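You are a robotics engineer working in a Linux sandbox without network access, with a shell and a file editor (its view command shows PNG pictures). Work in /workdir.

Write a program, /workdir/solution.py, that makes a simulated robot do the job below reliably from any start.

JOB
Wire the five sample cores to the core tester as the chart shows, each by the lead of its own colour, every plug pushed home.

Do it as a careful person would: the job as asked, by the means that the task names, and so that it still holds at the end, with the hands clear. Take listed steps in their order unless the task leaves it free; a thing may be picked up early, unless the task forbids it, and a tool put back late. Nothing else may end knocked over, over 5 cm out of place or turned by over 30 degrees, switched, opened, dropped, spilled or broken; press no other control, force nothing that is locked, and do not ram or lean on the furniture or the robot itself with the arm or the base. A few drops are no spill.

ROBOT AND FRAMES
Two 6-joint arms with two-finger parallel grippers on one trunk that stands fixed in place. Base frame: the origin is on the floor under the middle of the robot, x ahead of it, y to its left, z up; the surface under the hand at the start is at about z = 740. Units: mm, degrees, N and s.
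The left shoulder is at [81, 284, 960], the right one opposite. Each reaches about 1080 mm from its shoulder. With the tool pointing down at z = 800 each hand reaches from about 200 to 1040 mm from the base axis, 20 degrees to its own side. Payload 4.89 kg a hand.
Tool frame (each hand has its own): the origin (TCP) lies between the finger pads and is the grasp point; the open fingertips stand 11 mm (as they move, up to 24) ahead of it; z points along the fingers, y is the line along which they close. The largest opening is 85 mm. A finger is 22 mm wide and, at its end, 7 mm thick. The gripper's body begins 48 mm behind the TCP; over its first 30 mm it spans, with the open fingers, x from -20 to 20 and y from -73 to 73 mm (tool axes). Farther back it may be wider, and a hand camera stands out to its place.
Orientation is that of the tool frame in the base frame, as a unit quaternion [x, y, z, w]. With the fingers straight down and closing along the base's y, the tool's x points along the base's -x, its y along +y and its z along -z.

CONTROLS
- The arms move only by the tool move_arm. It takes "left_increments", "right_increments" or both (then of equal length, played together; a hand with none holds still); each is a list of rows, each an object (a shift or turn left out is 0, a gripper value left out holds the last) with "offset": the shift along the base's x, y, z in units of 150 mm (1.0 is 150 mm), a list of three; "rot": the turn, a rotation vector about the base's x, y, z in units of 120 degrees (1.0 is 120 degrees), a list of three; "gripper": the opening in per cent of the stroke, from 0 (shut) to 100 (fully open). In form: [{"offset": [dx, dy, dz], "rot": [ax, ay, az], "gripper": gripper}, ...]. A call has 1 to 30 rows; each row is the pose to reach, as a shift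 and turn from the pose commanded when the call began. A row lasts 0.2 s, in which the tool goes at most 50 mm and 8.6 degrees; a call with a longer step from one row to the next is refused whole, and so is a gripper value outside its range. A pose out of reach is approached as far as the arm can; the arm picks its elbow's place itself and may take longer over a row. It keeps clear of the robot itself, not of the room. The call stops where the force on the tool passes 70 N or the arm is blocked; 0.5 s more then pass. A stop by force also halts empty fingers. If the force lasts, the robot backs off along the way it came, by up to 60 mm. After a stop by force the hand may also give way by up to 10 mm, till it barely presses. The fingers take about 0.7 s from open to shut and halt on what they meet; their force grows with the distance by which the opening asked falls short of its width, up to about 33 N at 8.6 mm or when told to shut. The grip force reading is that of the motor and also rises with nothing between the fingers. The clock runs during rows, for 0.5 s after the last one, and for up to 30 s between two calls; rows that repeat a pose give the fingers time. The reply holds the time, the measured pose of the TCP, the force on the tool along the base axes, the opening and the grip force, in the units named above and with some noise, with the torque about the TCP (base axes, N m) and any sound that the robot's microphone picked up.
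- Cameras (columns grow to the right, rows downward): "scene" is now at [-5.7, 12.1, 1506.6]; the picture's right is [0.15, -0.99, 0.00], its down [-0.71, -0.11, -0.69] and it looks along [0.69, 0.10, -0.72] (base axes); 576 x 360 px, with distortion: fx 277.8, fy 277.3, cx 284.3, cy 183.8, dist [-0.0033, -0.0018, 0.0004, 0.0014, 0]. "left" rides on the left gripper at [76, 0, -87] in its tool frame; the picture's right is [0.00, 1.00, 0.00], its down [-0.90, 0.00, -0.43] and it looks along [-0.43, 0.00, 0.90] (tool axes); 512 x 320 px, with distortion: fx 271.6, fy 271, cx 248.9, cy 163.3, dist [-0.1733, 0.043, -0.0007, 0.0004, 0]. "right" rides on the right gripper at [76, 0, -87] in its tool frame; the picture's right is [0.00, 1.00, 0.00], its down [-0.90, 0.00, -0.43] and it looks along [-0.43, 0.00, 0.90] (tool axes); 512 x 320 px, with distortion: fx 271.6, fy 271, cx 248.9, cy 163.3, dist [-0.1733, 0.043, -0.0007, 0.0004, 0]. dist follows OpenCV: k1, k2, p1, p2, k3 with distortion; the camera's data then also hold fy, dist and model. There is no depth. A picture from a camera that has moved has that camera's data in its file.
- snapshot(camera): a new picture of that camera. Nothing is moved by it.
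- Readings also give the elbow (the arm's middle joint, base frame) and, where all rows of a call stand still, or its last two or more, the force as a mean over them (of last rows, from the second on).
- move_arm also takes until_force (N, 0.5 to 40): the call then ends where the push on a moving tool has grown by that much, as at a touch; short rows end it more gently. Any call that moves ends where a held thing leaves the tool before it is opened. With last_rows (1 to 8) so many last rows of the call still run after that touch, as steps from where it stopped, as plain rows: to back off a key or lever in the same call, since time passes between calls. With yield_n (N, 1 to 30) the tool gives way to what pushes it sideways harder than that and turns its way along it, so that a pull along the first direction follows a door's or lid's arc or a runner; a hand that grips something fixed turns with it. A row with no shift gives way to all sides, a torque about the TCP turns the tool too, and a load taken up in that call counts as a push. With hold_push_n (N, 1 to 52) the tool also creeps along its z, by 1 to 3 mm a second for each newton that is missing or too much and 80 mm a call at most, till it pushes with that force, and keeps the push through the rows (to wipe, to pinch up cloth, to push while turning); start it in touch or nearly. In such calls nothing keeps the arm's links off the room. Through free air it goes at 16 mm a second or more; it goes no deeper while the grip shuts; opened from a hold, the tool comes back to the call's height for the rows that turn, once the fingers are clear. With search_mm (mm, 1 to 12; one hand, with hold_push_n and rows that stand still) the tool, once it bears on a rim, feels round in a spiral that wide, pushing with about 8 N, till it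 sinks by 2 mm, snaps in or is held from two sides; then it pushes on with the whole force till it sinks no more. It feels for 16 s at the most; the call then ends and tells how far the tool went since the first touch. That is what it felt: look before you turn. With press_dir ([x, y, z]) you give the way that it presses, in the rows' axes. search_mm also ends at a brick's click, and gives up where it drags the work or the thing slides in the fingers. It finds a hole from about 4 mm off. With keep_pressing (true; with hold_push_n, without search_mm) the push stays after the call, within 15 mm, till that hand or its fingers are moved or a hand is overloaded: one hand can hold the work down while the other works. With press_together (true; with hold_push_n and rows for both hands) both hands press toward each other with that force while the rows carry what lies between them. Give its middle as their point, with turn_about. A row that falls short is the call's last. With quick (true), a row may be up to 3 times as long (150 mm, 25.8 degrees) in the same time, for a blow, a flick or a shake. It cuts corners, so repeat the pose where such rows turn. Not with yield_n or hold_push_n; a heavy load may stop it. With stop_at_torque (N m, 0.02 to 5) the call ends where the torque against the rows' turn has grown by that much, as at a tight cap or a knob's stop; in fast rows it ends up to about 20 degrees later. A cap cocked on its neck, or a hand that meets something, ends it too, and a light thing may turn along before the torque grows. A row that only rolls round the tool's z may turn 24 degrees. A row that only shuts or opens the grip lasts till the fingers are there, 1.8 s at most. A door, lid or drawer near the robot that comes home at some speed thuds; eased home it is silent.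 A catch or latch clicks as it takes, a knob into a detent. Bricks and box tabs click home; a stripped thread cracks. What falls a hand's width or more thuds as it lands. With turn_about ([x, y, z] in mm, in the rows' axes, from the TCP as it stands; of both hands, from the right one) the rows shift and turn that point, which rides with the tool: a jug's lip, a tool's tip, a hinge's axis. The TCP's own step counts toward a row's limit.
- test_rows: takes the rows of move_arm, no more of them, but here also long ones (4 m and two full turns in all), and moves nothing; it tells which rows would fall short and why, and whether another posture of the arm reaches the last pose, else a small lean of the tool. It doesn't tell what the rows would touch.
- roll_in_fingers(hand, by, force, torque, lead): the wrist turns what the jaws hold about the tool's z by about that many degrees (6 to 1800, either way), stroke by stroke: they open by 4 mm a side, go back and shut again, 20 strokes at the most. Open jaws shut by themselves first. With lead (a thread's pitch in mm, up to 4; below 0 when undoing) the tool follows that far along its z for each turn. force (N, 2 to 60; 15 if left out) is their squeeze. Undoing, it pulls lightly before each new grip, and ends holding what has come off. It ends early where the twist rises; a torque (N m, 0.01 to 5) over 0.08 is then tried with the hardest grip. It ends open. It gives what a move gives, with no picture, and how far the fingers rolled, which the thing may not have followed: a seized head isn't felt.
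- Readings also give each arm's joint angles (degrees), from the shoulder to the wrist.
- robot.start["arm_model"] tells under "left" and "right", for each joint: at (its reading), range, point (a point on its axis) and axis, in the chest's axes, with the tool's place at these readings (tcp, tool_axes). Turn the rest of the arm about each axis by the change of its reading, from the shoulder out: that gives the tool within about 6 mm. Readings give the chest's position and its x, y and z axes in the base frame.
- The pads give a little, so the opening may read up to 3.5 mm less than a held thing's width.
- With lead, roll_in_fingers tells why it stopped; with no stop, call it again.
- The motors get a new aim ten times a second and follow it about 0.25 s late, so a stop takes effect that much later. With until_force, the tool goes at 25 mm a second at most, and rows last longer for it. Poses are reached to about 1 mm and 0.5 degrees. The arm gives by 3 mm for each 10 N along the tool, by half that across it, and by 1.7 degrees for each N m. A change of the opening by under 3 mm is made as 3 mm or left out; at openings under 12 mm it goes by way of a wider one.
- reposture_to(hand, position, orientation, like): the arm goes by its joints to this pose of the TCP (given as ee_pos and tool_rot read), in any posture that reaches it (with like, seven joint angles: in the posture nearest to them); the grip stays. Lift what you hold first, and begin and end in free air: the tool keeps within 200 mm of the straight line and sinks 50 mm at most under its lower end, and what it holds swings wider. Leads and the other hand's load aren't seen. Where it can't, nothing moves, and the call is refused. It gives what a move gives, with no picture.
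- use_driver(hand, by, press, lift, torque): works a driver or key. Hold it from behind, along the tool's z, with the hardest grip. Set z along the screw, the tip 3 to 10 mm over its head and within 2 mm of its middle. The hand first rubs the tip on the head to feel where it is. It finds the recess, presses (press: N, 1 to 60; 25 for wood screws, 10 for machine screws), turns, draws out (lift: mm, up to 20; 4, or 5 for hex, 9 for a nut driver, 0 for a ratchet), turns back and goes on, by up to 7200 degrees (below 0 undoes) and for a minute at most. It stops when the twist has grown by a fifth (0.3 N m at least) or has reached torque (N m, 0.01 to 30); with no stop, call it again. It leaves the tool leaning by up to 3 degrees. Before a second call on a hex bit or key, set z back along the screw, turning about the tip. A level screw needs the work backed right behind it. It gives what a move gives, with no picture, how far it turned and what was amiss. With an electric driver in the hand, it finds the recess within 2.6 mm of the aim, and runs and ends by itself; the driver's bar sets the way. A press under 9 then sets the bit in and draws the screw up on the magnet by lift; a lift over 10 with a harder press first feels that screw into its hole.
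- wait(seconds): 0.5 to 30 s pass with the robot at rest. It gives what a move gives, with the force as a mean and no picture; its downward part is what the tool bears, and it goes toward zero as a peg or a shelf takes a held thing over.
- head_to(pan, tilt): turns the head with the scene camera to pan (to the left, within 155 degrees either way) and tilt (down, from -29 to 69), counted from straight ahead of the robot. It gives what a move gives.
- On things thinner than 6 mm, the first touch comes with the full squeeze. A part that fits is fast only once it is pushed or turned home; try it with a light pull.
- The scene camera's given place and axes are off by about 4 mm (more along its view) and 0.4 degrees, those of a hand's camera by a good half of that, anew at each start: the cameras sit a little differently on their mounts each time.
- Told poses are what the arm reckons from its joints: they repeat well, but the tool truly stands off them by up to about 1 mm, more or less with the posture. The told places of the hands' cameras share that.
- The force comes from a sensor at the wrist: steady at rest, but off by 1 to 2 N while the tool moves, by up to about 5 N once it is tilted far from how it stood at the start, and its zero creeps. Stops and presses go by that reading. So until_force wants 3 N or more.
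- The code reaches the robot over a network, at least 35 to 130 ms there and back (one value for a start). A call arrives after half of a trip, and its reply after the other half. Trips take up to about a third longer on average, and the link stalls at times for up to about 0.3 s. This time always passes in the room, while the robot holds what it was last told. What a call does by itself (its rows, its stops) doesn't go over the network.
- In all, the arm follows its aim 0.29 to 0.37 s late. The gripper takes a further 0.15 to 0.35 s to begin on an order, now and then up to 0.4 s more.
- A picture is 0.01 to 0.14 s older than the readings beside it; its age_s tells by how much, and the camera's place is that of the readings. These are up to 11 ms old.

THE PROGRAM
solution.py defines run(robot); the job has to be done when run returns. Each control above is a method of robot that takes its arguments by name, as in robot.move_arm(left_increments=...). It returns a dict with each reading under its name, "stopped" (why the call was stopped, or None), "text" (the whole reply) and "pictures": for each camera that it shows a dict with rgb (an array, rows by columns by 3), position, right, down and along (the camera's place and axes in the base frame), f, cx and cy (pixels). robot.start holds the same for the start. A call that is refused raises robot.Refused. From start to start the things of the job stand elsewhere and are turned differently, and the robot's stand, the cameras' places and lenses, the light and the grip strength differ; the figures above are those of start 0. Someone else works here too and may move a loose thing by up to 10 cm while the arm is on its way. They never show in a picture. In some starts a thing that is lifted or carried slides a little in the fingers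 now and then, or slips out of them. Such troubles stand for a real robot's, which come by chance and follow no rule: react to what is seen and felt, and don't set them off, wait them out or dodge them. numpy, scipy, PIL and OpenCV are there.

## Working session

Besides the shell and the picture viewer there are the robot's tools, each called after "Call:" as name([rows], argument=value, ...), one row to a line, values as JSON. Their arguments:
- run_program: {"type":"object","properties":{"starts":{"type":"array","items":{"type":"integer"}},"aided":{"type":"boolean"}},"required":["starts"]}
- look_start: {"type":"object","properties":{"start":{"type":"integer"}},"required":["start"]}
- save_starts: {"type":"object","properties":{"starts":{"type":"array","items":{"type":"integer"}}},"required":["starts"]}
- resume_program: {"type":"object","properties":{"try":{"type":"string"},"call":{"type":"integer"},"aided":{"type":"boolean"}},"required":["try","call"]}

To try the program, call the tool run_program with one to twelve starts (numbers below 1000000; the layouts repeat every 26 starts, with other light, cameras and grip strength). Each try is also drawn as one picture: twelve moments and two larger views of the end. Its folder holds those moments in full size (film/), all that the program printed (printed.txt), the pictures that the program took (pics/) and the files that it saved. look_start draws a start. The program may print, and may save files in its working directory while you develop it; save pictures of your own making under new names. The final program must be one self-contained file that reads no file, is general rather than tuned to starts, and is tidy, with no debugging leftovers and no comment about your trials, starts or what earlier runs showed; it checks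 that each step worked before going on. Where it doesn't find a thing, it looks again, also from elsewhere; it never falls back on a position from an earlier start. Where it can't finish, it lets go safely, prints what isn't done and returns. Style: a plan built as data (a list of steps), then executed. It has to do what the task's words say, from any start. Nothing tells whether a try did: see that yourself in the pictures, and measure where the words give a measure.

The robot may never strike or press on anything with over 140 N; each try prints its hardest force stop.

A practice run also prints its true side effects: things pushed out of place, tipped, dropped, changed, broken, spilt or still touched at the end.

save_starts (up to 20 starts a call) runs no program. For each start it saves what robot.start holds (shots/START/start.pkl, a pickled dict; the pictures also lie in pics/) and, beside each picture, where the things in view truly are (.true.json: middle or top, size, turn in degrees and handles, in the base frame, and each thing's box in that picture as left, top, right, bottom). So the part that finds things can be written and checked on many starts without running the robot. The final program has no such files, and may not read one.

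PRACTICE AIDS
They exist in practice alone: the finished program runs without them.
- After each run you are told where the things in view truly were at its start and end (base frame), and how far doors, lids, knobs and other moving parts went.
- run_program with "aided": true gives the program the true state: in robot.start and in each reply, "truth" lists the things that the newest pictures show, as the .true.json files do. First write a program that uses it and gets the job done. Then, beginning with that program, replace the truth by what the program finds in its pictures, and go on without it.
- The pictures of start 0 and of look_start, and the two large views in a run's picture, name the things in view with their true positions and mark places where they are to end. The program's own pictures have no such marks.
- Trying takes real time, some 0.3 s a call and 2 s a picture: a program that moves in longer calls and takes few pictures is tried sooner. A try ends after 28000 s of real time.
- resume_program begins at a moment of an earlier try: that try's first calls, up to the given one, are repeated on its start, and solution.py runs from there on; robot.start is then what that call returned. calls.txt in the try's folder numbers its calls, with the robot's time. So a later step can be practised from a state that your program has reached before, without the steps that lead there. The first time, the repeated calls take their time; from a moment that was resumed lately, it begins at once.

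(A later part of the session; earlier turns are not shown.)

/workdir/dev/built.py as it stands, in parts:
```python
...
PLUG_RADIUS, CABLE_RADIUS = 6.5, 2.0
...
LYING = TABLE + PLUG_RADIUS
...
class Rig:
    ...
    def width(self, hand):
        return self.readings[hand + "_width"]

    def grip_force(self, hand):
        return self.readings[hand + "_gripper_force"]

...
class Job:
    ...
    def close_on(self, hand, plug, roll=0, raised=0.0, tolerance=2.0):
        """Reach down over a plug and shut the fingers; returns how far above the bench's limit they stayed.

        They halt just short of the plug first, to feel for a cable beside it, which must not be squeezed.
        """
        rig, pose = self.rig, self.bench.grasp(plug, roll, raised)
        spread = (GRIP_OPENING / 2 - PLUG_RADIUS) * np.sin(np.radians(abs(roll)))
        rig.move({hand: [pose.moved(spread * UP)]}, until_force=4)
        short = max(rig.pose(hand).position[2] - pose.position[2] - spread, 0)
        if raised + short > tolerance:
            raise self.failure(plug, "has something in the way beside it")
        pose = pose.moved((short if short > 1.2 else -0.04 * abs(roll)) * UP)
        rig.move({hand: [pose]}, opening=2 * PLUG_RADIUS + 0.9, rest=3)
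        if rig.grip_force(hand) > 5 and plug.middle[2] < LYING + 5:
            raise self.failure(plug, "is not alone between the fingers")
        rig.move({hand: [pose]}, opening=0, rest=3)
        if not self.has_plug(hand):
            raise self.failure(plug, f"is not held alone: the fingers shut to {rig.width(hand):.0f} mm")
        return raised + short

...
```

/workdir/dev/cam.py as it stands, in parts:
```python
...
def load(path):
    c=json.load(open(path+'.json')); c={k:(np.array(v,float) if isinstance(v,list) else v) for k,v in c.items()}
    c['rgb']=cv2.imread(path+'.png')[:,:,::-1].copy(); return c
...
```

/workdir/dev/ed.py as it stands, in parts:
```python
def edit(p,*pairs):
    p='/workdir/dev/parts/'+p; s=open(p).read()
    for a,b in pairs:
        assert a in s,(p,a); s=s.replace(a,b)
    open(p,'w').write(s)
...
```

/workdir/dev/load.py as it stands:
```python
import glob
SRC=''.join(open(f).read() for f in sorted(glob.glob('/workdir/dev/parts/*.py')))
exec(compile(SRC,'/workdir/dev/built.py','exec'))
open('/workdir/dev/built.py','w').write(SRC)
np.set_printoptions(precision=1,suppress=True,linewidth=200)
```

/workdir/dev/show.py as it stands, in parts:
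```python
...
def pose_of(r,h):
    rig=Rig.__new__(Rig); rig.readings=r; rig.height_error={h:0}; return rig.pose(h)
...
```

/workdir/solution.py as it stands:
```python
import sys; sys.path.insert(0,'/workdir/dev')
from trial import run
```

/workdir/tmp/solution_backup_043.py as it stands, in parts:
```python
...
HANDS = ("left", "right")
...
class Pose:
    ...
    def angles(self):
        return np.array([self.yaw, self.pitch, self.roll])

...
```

Call:
run_program(starts=[3028,2004,2067,2072,2071,2060,2061,2073], aided=true)

```text
start 3028: the program ran to its end; ended at 641 s after 299 calls; force stops 0; side effects: none; picture: runs/050_start3028/film.png
truly, at the start (base frame, mm): grey test lead middle [777.0, 253.0, 743.0]; test plug middle [767.0, 508.0, 746.0], turned -173.0 degrees; test plug middle [837.0, 12.0, 746.0], turned 28.0 degrees; green test lead middle [691.0, 158.0, 743.0]; test plug middle [675.0, 415.0, 746.0], turned 4.0 degrees; test plug middle [704.0, -100.0, 746.0], turned -177.0 degrees; brown test lead middle [751.0, 47.0, 744.0]; test plug middle [714.0, 301.0, 746.0], turned 12.0 degrees; test plug middle [774.0, -209.0, 746.0], turned -176.0 degrees; blue test lead middle [742.0, 129.0, 744.0]; test plug middle [720.0, 386.0, 746.0], turned 5.0 degrees; test plug middle [753.0, -129.0, 747.0], turned -154.0 degrees; black test lead middle [770.0, 12.0, 743.0]; test plug middle [830.0, 263.0, 746.0], turned 160.0 degrees; test plug middle [732.0, -243.0, 746.0], turned -6.0 degrees
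truly, at the end (base frame, mm): grey test lead middle [735.0, 120.0, 758.0]; test plug middle [863.0, 211.0, 785.0], turned 42.0 degrees; test plug middle [863.0, 25.0, 785.0], turned 93.0 degrees; green test lead middle [771.0, 116.0, 775.0]; test plug middle [863.0, 295.0, 785.0], turned 63.0 degrees; test plug middle [863.0, -59.0, 785.0], turned 95.0 degrees; brown test lead middle [743.0, 245.0, 760.0]; test plug middle [863.0, 109.0, 785.0], turned 90.0 degrees; test plug middle [863.0, 337.0, 785.0], turned 90.0 degrees; blue test lead middle [778.0, 175.0, 774.0]; test plug middle [863.0, 379.0, 785.0], turned -88.0 degrees; test plug middle [863.0, -17.0, 785.0], turned -92.0 degrees; black test lead middle [734.0, 144.0, 765.0]; test plug middle [863.0, 253.0, 785.0], turned 8.0 degrees; test plug middle [863.0, 67.0, 785.0], turned -97.0 degrees
The chart shows brown to 1, black to 2, grey to 3, blue to 4, green to 5.
All five cores are wired.

start 2004: the program ran to its end; ended at 464 s after 230 calls; force stops 0; side effects: none; picture: runs/050_start2004/film.png
truly, at the start (base frame, mm): grey test lead middle [631.0, 107.0, 742.0]; test plug middle [652.0, 364.0, 746.0], turned 118.0 degrees; test plug middle [609.0, -150.0, 746.0], turned -2.0 degrees; green test lead middle [672.0, 148.0, 743.0]; test plug middle [697.0, 405.0, 746.0], turned -5.0 degrees; test plug middle [645.0, -109.0, 746.0], turned 174.0 degrees; brown test lead middle [694.0, 76.0, 743.0]; test plug middle [725.0, 332.0, 746.0], turned -7.0 degrees; test plug middle [660.0, -180.0, 746.0], turned 172.0 degrees; blue test lead middle [852.0, 139.0, 742.0]; test plug middle [860.0, 397.0, 746.0], turned 121.0 degrees; test plug middle [844.0, -119.0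, 746.0], turned 1.0 degrees; black test lead middle [767.0, 103.0, 743.0]; test plug middle [820.0, 355.0, 746.0], turned -12.0 degrees; test plug middle [712.0, -149.0, 746.0], turned 167.0 degrees
truly, at the end (base frame, mm): grey test lead middle [733.0, 63.0, 762.0]; test plug middle [863.0, 161.0, 785.0], turned 63.0 degrees; test plug middle [863.0, -25.0, 785.0], turned 103.0 degrees; green test lead middle [761.0, 67.0, 771.0]; test plug middle [863.0, 245.0, 785.0], turned 53.0 degrees; test plug middle [863.0, -108.0, 785.0], turned 103.0 degrees; brown test lead middle [737.0, 168.0, 761.0]; test plug middle [863.0, 287.0, 785.0], turned 42.0 degrees; test plug middle [863.0, 59.0, 785.0], turned 98.0 degrees; blue test lead middle [780.0, 131.0, 770.0]; test plug middle [863.0, 329.0, 785.0], turned 88.0 degrees; test plug middle [863.0, -66.0, 785.0], turned 91.0 degrees; black test lead middle [735.0, 102.0, 757.0]; test plug middle [863.0, 203.0, 785.0], turned 24.0 degrees; test plug middle [863.0, 17.0, 785.0], turned -109.0 degrees
The chart shows brown to 1, black to 2, grey to 3, blue to 4, green to 5.
All five cores are wired.

start 2067: the program ran to its end; ended at 514 s after 254 calls; force stops 0; side effects: none; picture: runs/050_start2067/film.png
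truly, at the start (base frame, mm): grey test lead middle [683.0, -59.0, 742.0]; test plug middle [657.0, 198.0, 746.0], turned 54.0 degrees; test plug middle [710.0, -315.0, 746.0], turned 9.0 degrees; green test lead middle [655.0, 36.0, 743.0]; test plug middle [619.0, 291.0, 746.0], turned 9.0 degrees; test plug middle [689.0, -220.0, 746.0], turned -172.0 degrees; brown test lead middle [713.0, 74.0, 743.0]; test plug middle [680.0, 330.0, 746.0], turned 8.0 degrees; test plug middle [745.0, -182.0, 746.0], turned -173.0 degrees; blue test lead middle [839.0, 117.0, 742.0]; test plug middle [834.0, 374.0, 746.0], turned 124.0 degrees; test plug middle [844.0, -141.0, 746.0], turned 4.0 degrees; black test lead middle [781.0, 10.0, 743.0]; test plug middle [757.0, 267.0, 746.0], turned 6.0 degrees; test plug middle [803.0, -247.0, 746.0], turned -175.0 degrees
truly, at the end (base frame, mm): grey test lead middle [733.0, 14.0, 761.0]; test plug middle [863.0, 111.0, 785.0], turned -81.0 degrees; test plug middle [863.0, -75.0, 785.0], turned 127.0 degrees; green test lead middle [761.0, 16.0, 771.0]; test plug middle [863.0, 195.0, 785.0], turned -58.0 degrees; test plug middle [863.0, -159.0, 785.0], turned 127.0 degrees; brown test lead middle [737.0, 119.0, 761.0]; test plug middle [863.0, 237.0, 785.0], turned -85.0 degrees; test plug middle [863.0, 9.0, 785.0], turned -97.0 degrees; blue test lead middle [780.0, 80.0, 770.0]; test plug middle [863.0, 279.0, 785.0], turned 4.0 degrees; test plug middle [863.0, -117.0, 785.0], turned 94.0 degrees; black test lead middle [734.0, 54.0, 757.0]; test plug middle [863.0, 153.0, 785.0], turned -85.0 degrees; test plug middle [863.0, -33.0, 785.0], turned -98.0 degrees
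The chart shows brown to 1, black to 2, grey to 3, blue to 4, green to 5.
pick_up: the black plug is not alone between the fingers
All five cores are wired.

start 2072: the program ran to its end; ended at 591 s after 276 calls; force stops 0; side effects: none; picture: runs/050_start2072/film.png
truly, at the start (base frame, mm): grey test lead middle [684.0, -70.0, 743.0]; test plug middle [645.0, 185.0, 746.0], turned 4.0 degrees; test plug middle [706.0, -327.0, 746.0], turned 177.0 degrees; green test lead middle [673.0, -45.0, 743.0]; test plug middle [706.0, 200.0, 746.0], turned 11.0 degrees; test plug middle [640.0, -293.0, 746.0], turned -175.0 degrees; brown test lead middle [838.0, -117.0, 743.0]; test plug middle [843.0, 141.0, 746.0], turned -1.0 degrees; test plug middle [831.0, -375.0, 746.0], turned 178.0 degrees; blue test lead middle [799.0, 85.0, 743.0]; test plug middle [858.0, 333.0, 746.0], turned -8.0 degrees; test plug middle [780.0, -163.0, 746.0], turned -170.0 degrees; black test lead middle [824.0, -11.0, 743.0]; test plug middle [820.0, 246.0, 746.0], turned 1.0 degrees; test plug middle [819.0, -269.0, 746.0], turned 178.0 degrees
truly, at the end (base frame, mm): grey test lead middle [733.0, -36.0, 763.0]; test plug middle [863.0, 61.0, 785.0], turned -34.0 degrees; test plug middle [863.0, -125.0, 785.0], turned 90.0 degrees; green test lead middle [762.0, -34.0, 767.0]; test plug middle [863.0, 145.0, 785.0], turned -88.0 degrees; test plug middle [863.0, -209.0, 785.0], turned -93.0 degrees; brown test lead middle [737.0, 65.0, 762.0]; test plug middle [863.0, -41.0, 785.0], turned 90.0 degrees; test plug middle [863.0, 187.0, 785.0], turned 90.0 degrees; blue test lead middle [784.0, 30.0, 759.0]; test plug middle [863.0, 229.0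, 785.0], turned -83.0 degrees; test plug middle [863.0, -167.0, 785.0], turned -93.0 degrees; black test lead middle [734.0, 4.0, 758.0]; test plug middle [863.0, 103.0, 785.0], turned -88.0 degrees; test plug middle [863.0, -83.0, 785.0], turned 92.0 degrees
The chart shows brown to 1, black to 2, grey to 3, blue to 4, green to 5.
All five cores are wired.

start 2071: the program ran to its end; ended at 518 s after 259 calls; force stops 0; side effects: none; picture: runs/050_start2071/film.png
truly, at the start (base frame, mm): grey test lead middle [669.0, 137.0, 743.0]; test plug middle [670.0, 391.0, 746.0], turned 5.0 degrees; test plug middle [667.0, -114.0, 746.0], turned -167.0 degrees; green test lead middle [708.0, 121.0, 743.0]; test plug middle [705.0, 379.0, 746.0], turned 1.0 degrees; test plug middle [709.0, -137.0, 746.0], turned 180.0 degrees; brown test lead middle [684.0, 12.0, 744.0]; test plug middle [635.0, 263.0, 746.0], turned 8.0 degrees; test plug middle [700.0, -244.0, 746.0], turned -178.0 degrees; blue test lead middle [821.0, 167.0, 743.0]; test plug middle [859.0, 416.0, 746.0], turned -1.0 degrees; test plug middle [821.0, -73.0, 747.0], turned -143.0 degrees; black test lead middle [795.0, -46.0, 743.0]; test plug middle [796.0, 201.0, 747.0], turned -148.0 degrees; test plug middle [768.0, -297.0, 747.0], turned 4.0 degrees
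truly, at the end (base frame, mm): grey test lead middle [733.0, 64.0, 760.0]; test plug middle [863.0, 161.0, 785.0], turned -65.0 degrees; test plug middle [863.0, -25.0, 785.0], turned -107.0 degrees; green test lead middle [762.0, 66.0, 770.0]; test plug middle [863.0, 245.0, 785.0], turned -73.0 degrees; test plug middle [863.0, -109.0, 785.0], turned -93.0 degrees; brown test lead middle [737.0, 167.0, 760.0]; test plug middle [863.0, 287.0, 785.0], turned -86.0 degrees; test plug middle [863.0, 59.0, 785.0], turned -96.0 degrees; blue test lead middle [778.0, 132.0, 761.0]; test plug middle [863.0, 329.0, 785.0], turned -86.0 degrees; test plug middle [863.0, -67.0, 785.0], turned -89.0 degrees; black test lead middle [763.0, 114.0, 760.0]; test plug middle [863.0, 203.0, 785.0], turned -91.0 degrees; test plug middle [863.0, 17.0, 785.0], turned -89.0 degrees
The chart shows brown to 1, black to 2, grey to 3, blue to 4, green to 5.
All five cores are wired.

start 2060: the program ran to its end; ended at 551 s after 271 calls; force stops 0; side effects: none; picture: runs/050_start2060/film.png
truly, at the start (base frame, mm): grey test lead middle [672.0, -72.0, 742.0]; test plug middle [682.0, 186.0, 746.0], turned 120.0 degrees; test plug middle [662.0, -330.0, 746.0], turned 1.0 degrees; green test lead middle [636.0, 47.0, 743.0]; test plug middle [643.0, 305.0, 746.0], turned -1.0 degrees; test plug middle [626.0, -211.0, 746.0], turned 178.0 degrees; brown test lead middle [844.0, -77.0, 743.0]; test plug middle [833.0, 180.0, 746.0], turned 3.0 degrees; test plug middle [852.0, -335.0, 746.0], turned -179.0 degrees; blue test lead middle [737.0, 79.0, 743.0]; test plug middle [768.0, 328.0, 746.0], turned 155.0 degrees; test plug middle [780.0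, -173.0, 746.0], turned 11.0 degrees; black test lead middle [750.0, -14.0, 743.0]; test plug middle [798.0, 233.0, 746.0], turned 179.0 degrees; test plug middle [722.0, -258.0, 746.0], turned 15.0 degrees
truly, at the end (base frame, mm): grey test lead middle [734.0, 14.0, 759.0]; test plug middle [863.0, 111.0, 785.0], turned 85.0 degrees; test plug middle [863.0, -75.0, 785.0], turned 94.0 degrees; green test lead middle [762.0, 16.0, 768.0]; test plug middle [863.0, 195.0, 785.0], turned -59.0 degrees; test plug middle [863.0, -159.0, 785.0], turned 108.0 degrees; brown test lead middle [738.0, 117.0, 758.0]; test plug middle [863.0, 237.0, 785.0], turned 28.0 degrees; test plug middle [863.0, 9.0, 785.0], turned -100.0 degrees; blue test lead middle [779.0, 81.0, 773.0]; test plug middle [863.0, 279.0, 785.0], turned -4.0 degrees; test plug middle [863.0, -117.0, 785.0], turned 108.0 degrees; black test lead middle [733.0, 55.0, 759.0]; test plug middle [863.0, 153.0, 785.0], turned -71.0 degrees; test plug middle [863.0, -33.0, 785.0], turned -94.0 degrees
The chart shows brown to 1, black to 2, grey to 3, blue to 4, green to 5.
All five cores are wired.

start 2061: the program ran to its end; ended at 587 s after 289 calls; force stops 0; side effects: none; picture: runs/050_start2061/film.png
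truly, at the start (base frame, mm): grey test lead middle [631.0, 16.0, 742.0]; test plug middle [620.0, 274.0, 746.0], turned 125.0 degrees; test plug middle [642.0, -241.0, 746.0], turned 5.0 degrees; green test lead middle [675.0, 106.0, 743.0]; test plug middle [643.0, 362.0, 746.0], turned 7.0 degrees; test plug middle [714.0, -149.0, 747.0], turned -155.0 degrees; brown test lead middle [804.0, -79.0, 743.0]; test plug middle [719.0, 164.0, 747.0], turned 12.0 degrees; test plug middle [867.0, -329.0, 746.0], turned -168.0 degrees; blue test lead middle [729.0, 26.0, 742.0]; test plug middle [774.0, 280.0, 746.0], turned 153.0 degrees; test plug middle [683.0, -228.0, 746.0], turned -4.0 degrees; black test lead middle [805.0, 65.0, 743.0]; test plug middle [857.0, 316.0, 746.0], turned -9.0 degrees; test plug middle [768.0, -187.0, 746.0], turned -175.0 degrees
truly, at the end (base frame, mm): grey test lead middle [734.0, 14.0, 760.0]; test plug middle [863.0, 111.0, 785.0], turned -43.0 degrees; test plug middle [863.0, -75.0, 785.0], turned 97.0 degrees; green test lead middle [762.0, 16.0, 768.0]; test plug middle [863.0, 195.0, 785.0], turned -79.0 degrees; test plug middle [863.0, -159.0, 785.0], turned 126.0 degrees; brown test lead middle [737.0, 118.0, 760.0]; test plug middle [863.0, 237.0, 785.0], turned -86.0 degrees; test plug middle [863.0, 9.0, 785.0], turned -98.0 degrees; blue test lead middle [779.0, 81.0, 774.0]; test plug middle [863.0, 279.0, 785.0], turned 70.0 degrees; test plug middle [863.0, -117.0, 785.0], turned 133.0 degrees; black test lead middle [734.0, 53.0, 758.0]; test plug middle [863.0, 153.0, 785.0], turned 76.0 degrees; test plug middle [863.0, -33.0, 785.0], turned 178.0 degrees
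The chart shows brown to 1, black to 2, grey to 3, blue to 4, green to 5.
pick_up: the brown plug is not alone between the fingers
All five cores are wired.

start 2073: the program ran to its end; ended at 494 s after 240 calls; force stops 0; side effects: none; picture: runs/050_start2073/film.png
truly, at the start (base frame, mm): grey test lead middle [625.0, -14.0, 742.0]; test plug middle [605.0, 243.0, 746.0], turned 127.0 degrees; test plug middle [645.0, -271.0, 746.0], turned 7.0 degrees; green test lead middle [824.0, 196.0, 743.0]; test plug middle [808.0, 453.0, 746.0], turned 4.0 degrees; test plug middle [837.0, -62.0, 746.0], turned -177.0 degrees; brown test lead middle [780.0, -39.0, 743.0]; test plug middle [742.0, 216.0, 746.0], turned 9.0 degrees; test plug middle [817.0, -294.0, 746.0], turned -172.0 degrees; blue test lead middle [687.0, 23.0, 742.0]; test plug middle [645.0, 278.0, 746.0], turned 132.0 degrees; test plug middle [728.0, -231.0, 746.0], turned 12.0 degrees; black test lead middle [806.0, 69.0, 743.0]; test plug middle [801.0, 327.0, 746.0], turned 1.0 degrees; test plug middle [808.0, -189.0, 746.0], turned -180.0 degrees
truly, at the end (base frame, mm): grey test lead middle [733.0, 14.0, 760.0]; test plug middle [863.0, 111.0, 785.0], turned 69.0 degrees; test plug middle [863.0, -75.0, 785.0], turned 96.0 degrees; green test lead middle [765.0, 15.0, 759.0]; test plug middle [863.0, 195.0, 785.0], turned -72.0 degrees; test plug middle [863.0, -159.0, 785.0], turned 96.0 degrees; brown test lead middle [738.0, 118.0, 759.0]; test plug middle [863.0, 237.0, 785.0], turned 71.0 degrees; test plug middle [863.0, 9.0, 785.0], turned 99.0 degrees; blue test lead middle [778.0, 81.0, 774.0]; test plug middle [863.0, 279.0, 785.0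], turned 48.0 degrees; test plug middle [863.0, -117.0, 785.0], turned -149.0 degrees; black test lead middle [733.0, 53.0, 759.0]; test plug middle [863.0, 153.0, 785.0], turned -77.0 degrees; test plug middle [863.0, -33.0, 785.0], turned -95.0 degrees
The chart shows brown to 1, black to 2, grey to 3, blue to 4, green to 5.
All five cores are wired.
```

```bash
cd /workdir && cp tmp/solution_backup_043.py solution.py; cat > tmp/scan_g.py <<'E'
import pickle,sys,glob
sys.path.insert(0,'dev')
from load import *
from show import pose_of
from spy import plugs_of
G=[]
for f in sorted(glob.glob(sys.argv[1]+'*/spy.pkl')):
    L=pickle.load(open(f,'rb'))
    for i,e in enumerate(L):
        r=e['reply']
        if e['name']!='move_arm' or not e['tag'].endswith('close_on'): continue
        for h in HANDS:
            inc=e['kw'].get(h+'_increments')
            if inc and 10<(inc[0].get('gripper') or 0)<20:
                p=pose_of(r,h); g=r[h+'_gripper_force']; G.append(g)
                if g>1.5 or r['stopped']: print(f.split('/')[1],e['n'],e['tag'],h,'gf',g,'w',r[h+'_width'],'F',r[h+'_ft_force'],p.position.round(1),p.angles.round(),(r['stopped'] or '')[:50],'next w',L[i+1]['reply'].get(h+'_width'))
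print(len(G),np.percentile(G,[50,75,90,95]))
E
python tmp/scan_g.py runs/050; python dev/summ.py runs/050*
```

```text
050_start2061 114 pick_up/close_on right gf 8.1 w 12.7 F [0.9, 0.0, 3.6] [ 859.5 -293.   764.5] [-78.   6.  -0.]  next w 22.0
050_start2061 182 pick_up/close_on left gf 2.6 w 12.7 F [-0.2, 0.3, 3.9] [620.4 264.1 765.1] [92.  6.  0.]  next w 12.7
050_start2067 37 pick_up/close_on left gf 5.4 w 12.8 F [-0.2, 0.7, 3.5] [756.3 255.5 764.6] [94.  6.  0.]  next w 22.1
050_start2073 108 pick_up/regrip/close_on right gf 2.7 w 12.8 F [-1.2, -1.4, 3.8] [ 774.2 -202.4  765.1] [-90.   6.  -0.]  next w 12.8
050_start2073 144 pick_up/close_on right gf 4.0 w 12.8 F [-1.1, -0.7, 2.9] [ 816.1 -285.   764.9] [-84.   6.  -0.]  next w 12.8
115 [0.1 0.5 0.9 1.3]
== runs/050_start2004 t=464 calls 230 drags 0 | All five cores are wired.
       doubts {}
   stop 181 feel_for_socket stopped in row 13 (right hand): the force on the tool changed by as mu
== runs/050_start2060 t=551 calls 271 drags 2 | All five cores are wired.
       doubts {('grey', 'right'): 2.5}
       doubts {}
   slide 214 push_home right blue [ 3.7 -0.  -1.2  0.9]
   slide 250 push_home right green [ 2.8 -0.3 -1.2  0.9]
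   slide 263 push_home right grey [ 7.4 -0.2 -0.9 -0.5]
== runs/050_start2061 t=588 calls 289 drags 3 | All five cores are wired.
   #104 t=184 pick_up {'left': ('brown', ar SETBACK the brown plug is not alone between the fingers
       doubts {}
   slide 94 push_home right black [ 2.4  0.3 -0.6  1. ]
   slide 201 push_home left grey [ 2.6 -0.2 -0.9  0.9]
   slide 281 push_home right blue [ 2.8  0.1 -1.3  1. ]
== runs/050_start2067 t=514 calls 254 drags 1 | All five cores are wired.
   #32 t=31 pick_up {'left': ('black', arra SETBACK the black plug is not alone between the fingers
       doubts {}
== runs/050_start2071 t=518 calls 259 drags 2 | All five cores are wired.
       doubts {}
   slide 130 draw_clear left black [ 0.1  0.5 -1.9  5.1]
   lineup 137 left black [-2.6  0.3  1.5] 94
   slide 141 push_home left black [ 6.8 -0.1 -1.5 -1.7]
   slide 167 draw_clear right brown [-0.8 -0.9 -1.1  4.3]
   slide 168 measure_grips left brown [-0.  -0.8 -1.2  4.9]
== runs/050_start2072 t=591 calls 276 drags 2 | All five cores are wired.
       doubts {}
== runs/050_start2073 t=494 calls 240 drags 1 | All five cores are wired.
       doubts {}
   slide 122 push_home left black [ 4.   0.  -1.4  2. ]
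   slide 158 push_home left brown [ 2.5  0.  -0.7  1. ]
   slide 160 push_home right brown [ 3.  -0.1 -1.5  0.9]
   slide 194 push_home left grey [ 2.4  0.1 -0.9  0.9]
   slide 196 push_home right grey [ 2.5 -0.2 -1.1  0.8]
== runs/050_start3028 t=641 calls 299 drags 3 | All five cores are wired.
       doubts {}
   slide 219 push_home right brown [ 2.2 -0.  -1.9  0.8]
```

```bash
cd /workdir && python - <<'E'
import sys; sys.path.insert(0,'dev')
from ed import *
edit('5_job.py',('''        if rig.grip_force(hand) > 5 and plug.middle[2] < LYING + 5:
''','''        if rig.grip_force(hand) > 5 and rig.width(hand) > 2 * PLUG_RADIUS + 0.3 and plug.middle[2] < LYING + 5:
'''))
E
python -c "import sys;sys.path.insert(0,'dev');import load"; cp dev/built.py solution.py; cp solution.py tmp/final_051.py; cp -r dev/parts tmp/parts_051; awk 'length>120' solution.py | wc -l; wc -l solution.py; sed -n 50,330p dev/parts/1_vision.py
```

```text
0
1590 solution.py
    return np.stack([np.cos(a), np.sin(a), 0 * a], -1)


def yaw_of(v):
    return float(np.degrees(np.arctan2(v[1], v[0])))


def wrap(angle):
    return (angle + 180) % 360 - 180


def ramp(x, low, high):
    return np.clip((x - low) / (high - low), 0, 1)


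def grid(*axes):
    return np.stack(np.meshgrid(*axes, indexing="ij"), -1).reshape(-1, len(axes))


def span(half, step):
    n = round(half / step)
    return np.arange(-n, n + 1) * float(step)


def fingertip(width):
    """How far the fingertips stand ahead of the TCP at an opening."""
    return np.sqrt(57.15 ** 2 - (width / 2 - 5.7) ** 2) - 33.25


# ---------------------------------------------------------------- pictures

@dataclass
class View:
    """A picture with its camera; the columns of axes are right, down and along."""
    rgb: np.ndarray
    position: np.ndarray
    axes: np.ndarray
    matrix: np.ndarray
    dist: np.ndarray

    @staticmethod
    def of(pic):
        matrix = np.array([[pic["f"], 0, pic["cx"]], [0, pic.get("fy", pic["f"]), pic["cy"]], [0, 0, 1.0]])
        axes = np.stack([pic["right"], pic["down"], pic["along"]], 1).astype(float)
        return View(np.asarray(pic["rgb"], np.float32), np.asarray(pic["position"], float), axes, matrix,
                    np.asarray(pic.get("dist", np.zeros(5)), float))

    def shifted(self, error):
        """The view with the camera moved (mm) and turned (degrees) in its own axes."""
        turn = Rotation.from_rotvec(np.radians(error[3:6])).as_matrix()
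        return replace(self, position=self.position + self.axes @ error[:3], axes=self.axes @ turn)

    def project(self, points):
        local = (points - self.position) @ self.axes
        depth = np.maximum(local[..., 2], 1.0)
        x, y = np.clip(local[..., 0] / depth, -2, 2), np.clip(local[..., 1] / depth, -2, 2)
        k1, k2, p1, p2, k3 = self.dist
        r = x * x + y * y
        gain = 1 + r * (k1 + r * (k2 + r * k3))
        bent = np.stack([x * gain + 2 * p1 * x * y + p2 * (r + 2 * x * x),
                         y * gain + p1 * (r + 2 * y * y) + 2 * p2 * x * y], -1)
        return bent * self.matrix.diagonal()[:2] + self.matrix[:2, 2]

    def rays(self, pixels):
        flat = np.asarray(pixels, float).reshape(-1, 1, 2)
        xy = cv2.undistortPointsIter(flat, self.matrix, self.dist, None, None, (3, 20, 1e-8))[:, 0]
        return (np.c_[xy, np.ones(len(xy))] @ self.axes.T).reshape(np.shape(pixels)[:-1] + (3,))

    def on_plane(self, pixels, point, normal):
        rays = self.rays(pixels)
        return self.position + rays * (((point - self.position) @ normal) / (rays @ normal))[..., None]

    def holds(self, pixels, margin=2):
        size = np.array(self.rgb.shape[1::-1])
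        return ((pixels > margin) & (pixels < size - 1 - margin)).all(-1)


def sample(image, pixels):
    """Bilinear samples of an image at an array of (column, row) places."""
    flat = np.asarray(pixels, np.float32).reshape(-1, 2)
    block = np.pad(flat, ((0, -len(flat) % 1024), (0, 0))).reshape(-1, 1024, 2)
    values = cv2.remap(image, block, None, cv2.INTER_LINEAR, borderMode=cv2.BORDER_REPLICATE)
    return values.reshape((-1,) + image.shape[2:])[:len(flat)].reshape(np.shape(pixels)[:-1] + image.shape[2:])


def rising_edge(profiles, offsets):
    """Where each profile rises most steeply, and by how much."""
    rise = profiles[..., 4:] - profiles[..., :-4]
    peak = rise.max(-1)
    weight = np.maximum(rise - 0.6 * np.abs(peak[..., None]), 0) + 1e-6
    return (weight * offsets[2:-2]).sum(-1) / weight.sum(-1), peak


# ---------------------------------------------------------------- sockets and camera mounts

@dataclass
class Box:
    """A box by the middle of its row of sockets and the heading in which plugs go in."""
    middle: np.ndarray
    yaw: float

    @property
    def inward(self):
        return heading(self.yaw)

    @property
    def leftward(self):
        return heading(self.yaw + 90)

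    def socket(self, index):
        return self.middle + np.multiply.outer((2 - np.asarray(index)) * SOCKET_PITCH, self.leftward)

    def rings(self, radii, count):
        """Points round the sockets, by socket, direction and radius."""
        a = np.linspace(0, 2 * np.pi, count, endpoint=False)[:, None]
        outward = np.cos(a) * self.leftward + np.sin(a) * UP
        return self.socket(np.arange(5))[:, None, None] + outward[None, :, None] * radii[..., None]


def front_of(boxes):
    """The middle of the boxes' faces."""
    return np.mean([box.middle for box in boxes.values()], axis=0)


def spot_box(view, polarity):
    """The best row of five discs that are lighter (+1) or darker (-1) than their panel, and its score of 5."""
    xs, ys = view.position[0] + np.arange(110, 400, 2.0), view.position[1] + span(340, 2)
    places = grid(xs, ys, [TABLE + SOCKET_HEIGHT]).reshape(len(xs), len(ys), 1, 3)
    a = np.radians(np.arange(15, 360, 30))
    ring = np.stack([0 * a, np.cos(a), np.sin(a)], -1)
    red = np.log(view.rgb[..., 0] + 12)
    outer = view.project(places + 14.5 * ring)
    contrast = polarity * (sample(red, view.project(places + 7 * ring)) - sample(red, outer))
    weakest = np.sort(contrast, -1)[..., :4].mean(-1)
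    discs = (ramp(weakest, 0, 0.5 if polarity > 0 else 0.25) * view.holds(outer).all(-1)).astype(np.float32)
    best = (None, 0.0)
    for yaw in span(24, 2):
        dx, dy, _ = heading(yaw + 90) * SOCKET_PITCH / 2
        row = sum(cv2.warpAffine(discs, np.array([[1, 0, k * dy], [0, 1, k * dx]]), discs.shape[::-1])
                  for k in range(-2, 3))
        row = cv2.GaussianBlur(row, (0, 0), 1)
        at = np.unravel_index(row.argmax(), row.shape)
        if row[at] > best[1]:
            best = (Box(places[at][0], yaw), float(row[at]))
    return best


def disc_rims(view, box, polarity, reach):
    """Pixels on the rims of the socket discs, and the socket that each belongs to."""
    radii = DISC_RADIUS + span(reach, 0.25)
    pixels = view.project(box.rings(radii, 24))
    red = sample(view.rgb[..., 0].copy(), pixels)
    radius, _ = rising_edge(-polarity * red, radii)
    clear = (polarity * np.log((red[..., 0] + 12) / (red[..., -1] + 12)) > 0.08) & view.holds(pixels).all(-1)
    return view.project(box.rings(radius[..., None], 24))[:, :, 0][clear], np.nonzero(clear)[0]


def pad_edges(camera, width):
    """Points on the finger pads' edges (tool frame), their pixels, and picture normals toward the lighter side."""
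    inner, tip = width / 2, fingertip(width) - 0.9
    lines = [((11, inner + 2, tip), (11, inner + 6, tip), 6, (0, 0, 1)),
             ((-11, inner + 0.4, tip - 8), (-11, inner + 0.4, tip - 33), 8, (0, -1, 0)),
             ((11, inner + 7.1, tip - 16), (11, inner + 7.1, tip - 34), 7, (0, -1, 0)),
             ((11, inner + 1.9, tip - 4), (11, inner + 1.9, tip - 34), 9, (0, 1, 0))]
    rows = np.array([np.array([point, unit(np.subtract(end, start)), lighter]) * [1, side, 1]
                     for side in (-1, 1) for start, end, count, lighter in lines
                     for point in np.linspace(start, end, count)])
    points = rows[:, 0]
    pixels = camera.project(points)
    along = unit(camera.project(points + 0.1 * rows[:, 1]) - pixels)
    lighter = camera.project(points + 0.1 * rows[:, 2]) - pixels
    return points, pixels, unit(lighter - along * (lighter * along).sum(1, keepdims=True))


def measure_pads(pad_views, error, reach):
    """The pad edges as they appear in (view in the tool frame, opening) pairs."""
    models = [(view, view.rgb.mean(2), *pad_edges(view.shifted(error), width)) for view, width in pad_views]
    shifts = grid(span(reach, 1), span(reach, 1))[:, None]
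    match = sum(np.clip(np.log((sample(grey, pixels + shifts + 1.2 * normals) + 12)
                               / (sample(grey, pixels + shifts - 1.2 * normals) + 12)), -0.2, 0.4).sum(1)
                for _, grey, _, pixels, normals in models)
    offsets, found = span(3, 0.25), []
    for view, grey, points, pixels, normals in models:
        pixels = pixels + shifts[match.argmax()]
        at, rise = rising_edge(sample(grey, pixels[:, None] + offsets[:, None] * normals[:, None]), offsets)
        found.append((view, points[rise > 4], (pixels + at[:, None] * normals)[rise > 4], normals[rise > 4]))
    return found


def calibrate(pad_views, box_views, box, polarity):
    """Fit a hand camera's mounting error and a box's place to the pad edges and the disc rims together.

    Returns the error, the box and the share of the rim points that agree.
    """
    def misfit(state):
        error, model = state[:6], Box(state[6:9], state[9])
        parts = [error[:3] / 2.5, error[3:] / 0.3, (state[10:] - DISC_RADIUS) / 0.3,
                 [(state[8] - TABLE - SOCKET_HEIGHT) / 3]]
        parts += [((view.shifted(error).project(points) - pixels) * normals).sum(1)
                  for view, points, pixels, normals in pads]
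        for view, pixels, index in rims:
            hits = view.shifted(error).on_plane(pixels, model.middle, model.inward)
            parts.append(np.linalg.norm(hits - model.socket(index), axis=1) - state[10:][index])
        return np.concatenate(parts)

    state = np.r_[np.zeros(6), box.middle, box.yaw, [DISC_RADIUS] * 5]
    for pad_reach, rim_reach, count in ((16, 0, 0), (1, 6, 1), (0, 5, None), (0, 2.5, None), (0, 2, None)):
        pads = measure_pads(pad_views, state[:6], pad_reach)
        rims = [(view, *disc_rims(view.shifted(state[:6]), Box(state[6:9], state[9]), polarity, rim_reach))
                for view in box_views[:count]]
        rims = [rim for rim in rims if len(rim[2])]
        state = least_squares(misfit, state, loss="soft_l1", f_scale=0.4, max_nfev=25).x
    points = sum(len(index) for _, _, index in rims)
    agreeing = (np.abs(misfit(state)[-points:]) < 0.6).sum() if points else 0
    return state[:6], Box(state[6:9], state[9]), agreeing / (120 * len(box_views))


# ---------------------------------------------------------------- the cores and the chart

def tint(rgb, ground):
    d = np.log(rgb + 8) - np.log(ground + 8)
    return d.mean(-1), d[..., 0] - d[..., 1], d[..., 2] - d[..., 1]


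def sort_colours(marks, grounds):
    """For each colour, which of five marks has it; and whether every mark looks more like its colour than another."""
    seen, known = np.stack(tint(marks, grounds), -1), np.array([TINTS[colour] for colour in COLOURS])
    cost = cdist(known, seen * np.linalg.norm(known) / np.linalg.norm(seen), "sqeuclidean")
    order = linear_sum_assignment(cost)[1]
    return tuple(order.tolist()), (cost.argmin(0)[order] == np.arange(5)).all()


def core_sockets(view, box):
    """For each colour, its socket on the sample block, counted from the left."""
    rings = np.median(sample(view.rgb, view.project(box.rings(np.array([7.0, 14.5]), 24))), axis=1)
    return sort_colours(rings[:, 0], rings[:, 1])[0]


def chart_channels(view, front):
    """For each colour, its row on the chart behind the boxes, counted from the top; None if it is unclear.

    A row is a coloured disc with a line that leads straight to the channel of the row's number.
    """
    on_line, on_disc = [-90, -70, -50, 50, 70, 90], [113, 129]
    row, along, beside = grid(2 - np.arange(5), on_line + on_disc, [-9, 0, 9]).T
    middles = front * [1, 1, 0] + grid(np.arange(140, 380, 2), span(260, 6), [TABLE + CHART_HEIGHT])
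    lean, best = np.radians(CHART_LEAN), (-1.0,)
    for yaw in span(20, 2):
        upward = np.cos(lean) * UP + np.sin(lean) * heading(yaw)
        spots = np.outer(row * CHART_PITCH + beside, upward) + np.outer(along, heading(yaw + 90))
        pixels = view.project(middles[:, None] + spots).reshape(len(middles), 5, -1, 3, 2)
        shades = sample(view.rgb, pixels)
        lines, discs = np.split(np.log(shades.mean(-1) + 12), [len(on_line)], axis=2)
        contrast = np.concatenate([lines[..., ::2].min(-1) - lines[..., 1], lines[:, :, -1:, 0] - discs.max(-1)], -1)
        contrast *= view.holds(pixels).all(-1)
        scores = (ramp(contrast, 0, 0.12) + 0.3 * ramp(contrast, 0, 1)).sum((1, 2))
        if scores.max() > best[0]:
            best = (scores.max(), contrast[scores.argmax()], shades[scores.argmax()])
    _, contrast, shades = best
    paper = np.median(shades[:, :len(on_line), 0], axis=1)
    order, clear = sort_colours(np.median(shades[:, len(on_line):], axis=(1, 2)), paper)
    uncovered = (contrast > 0.05).mean(1).min() > 0.8 and np.ptp(tint(paper, paper.mean(0))[1:], axis=1).max() < 0.25
    return order if clear and uncovered else None


# ---------------------------------------------------------------- plugs on the bench

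@dataclass
class Plug:
    colour: str
    middle: np.ndarray
    axis: np.ndarray
    score: float = 0.0

    def at(self, along):
        return self.middle + np.multiply.outer(along, self.axis)

    @property
    def leftward(self):
        return np.cross(UP, self.axis)
```

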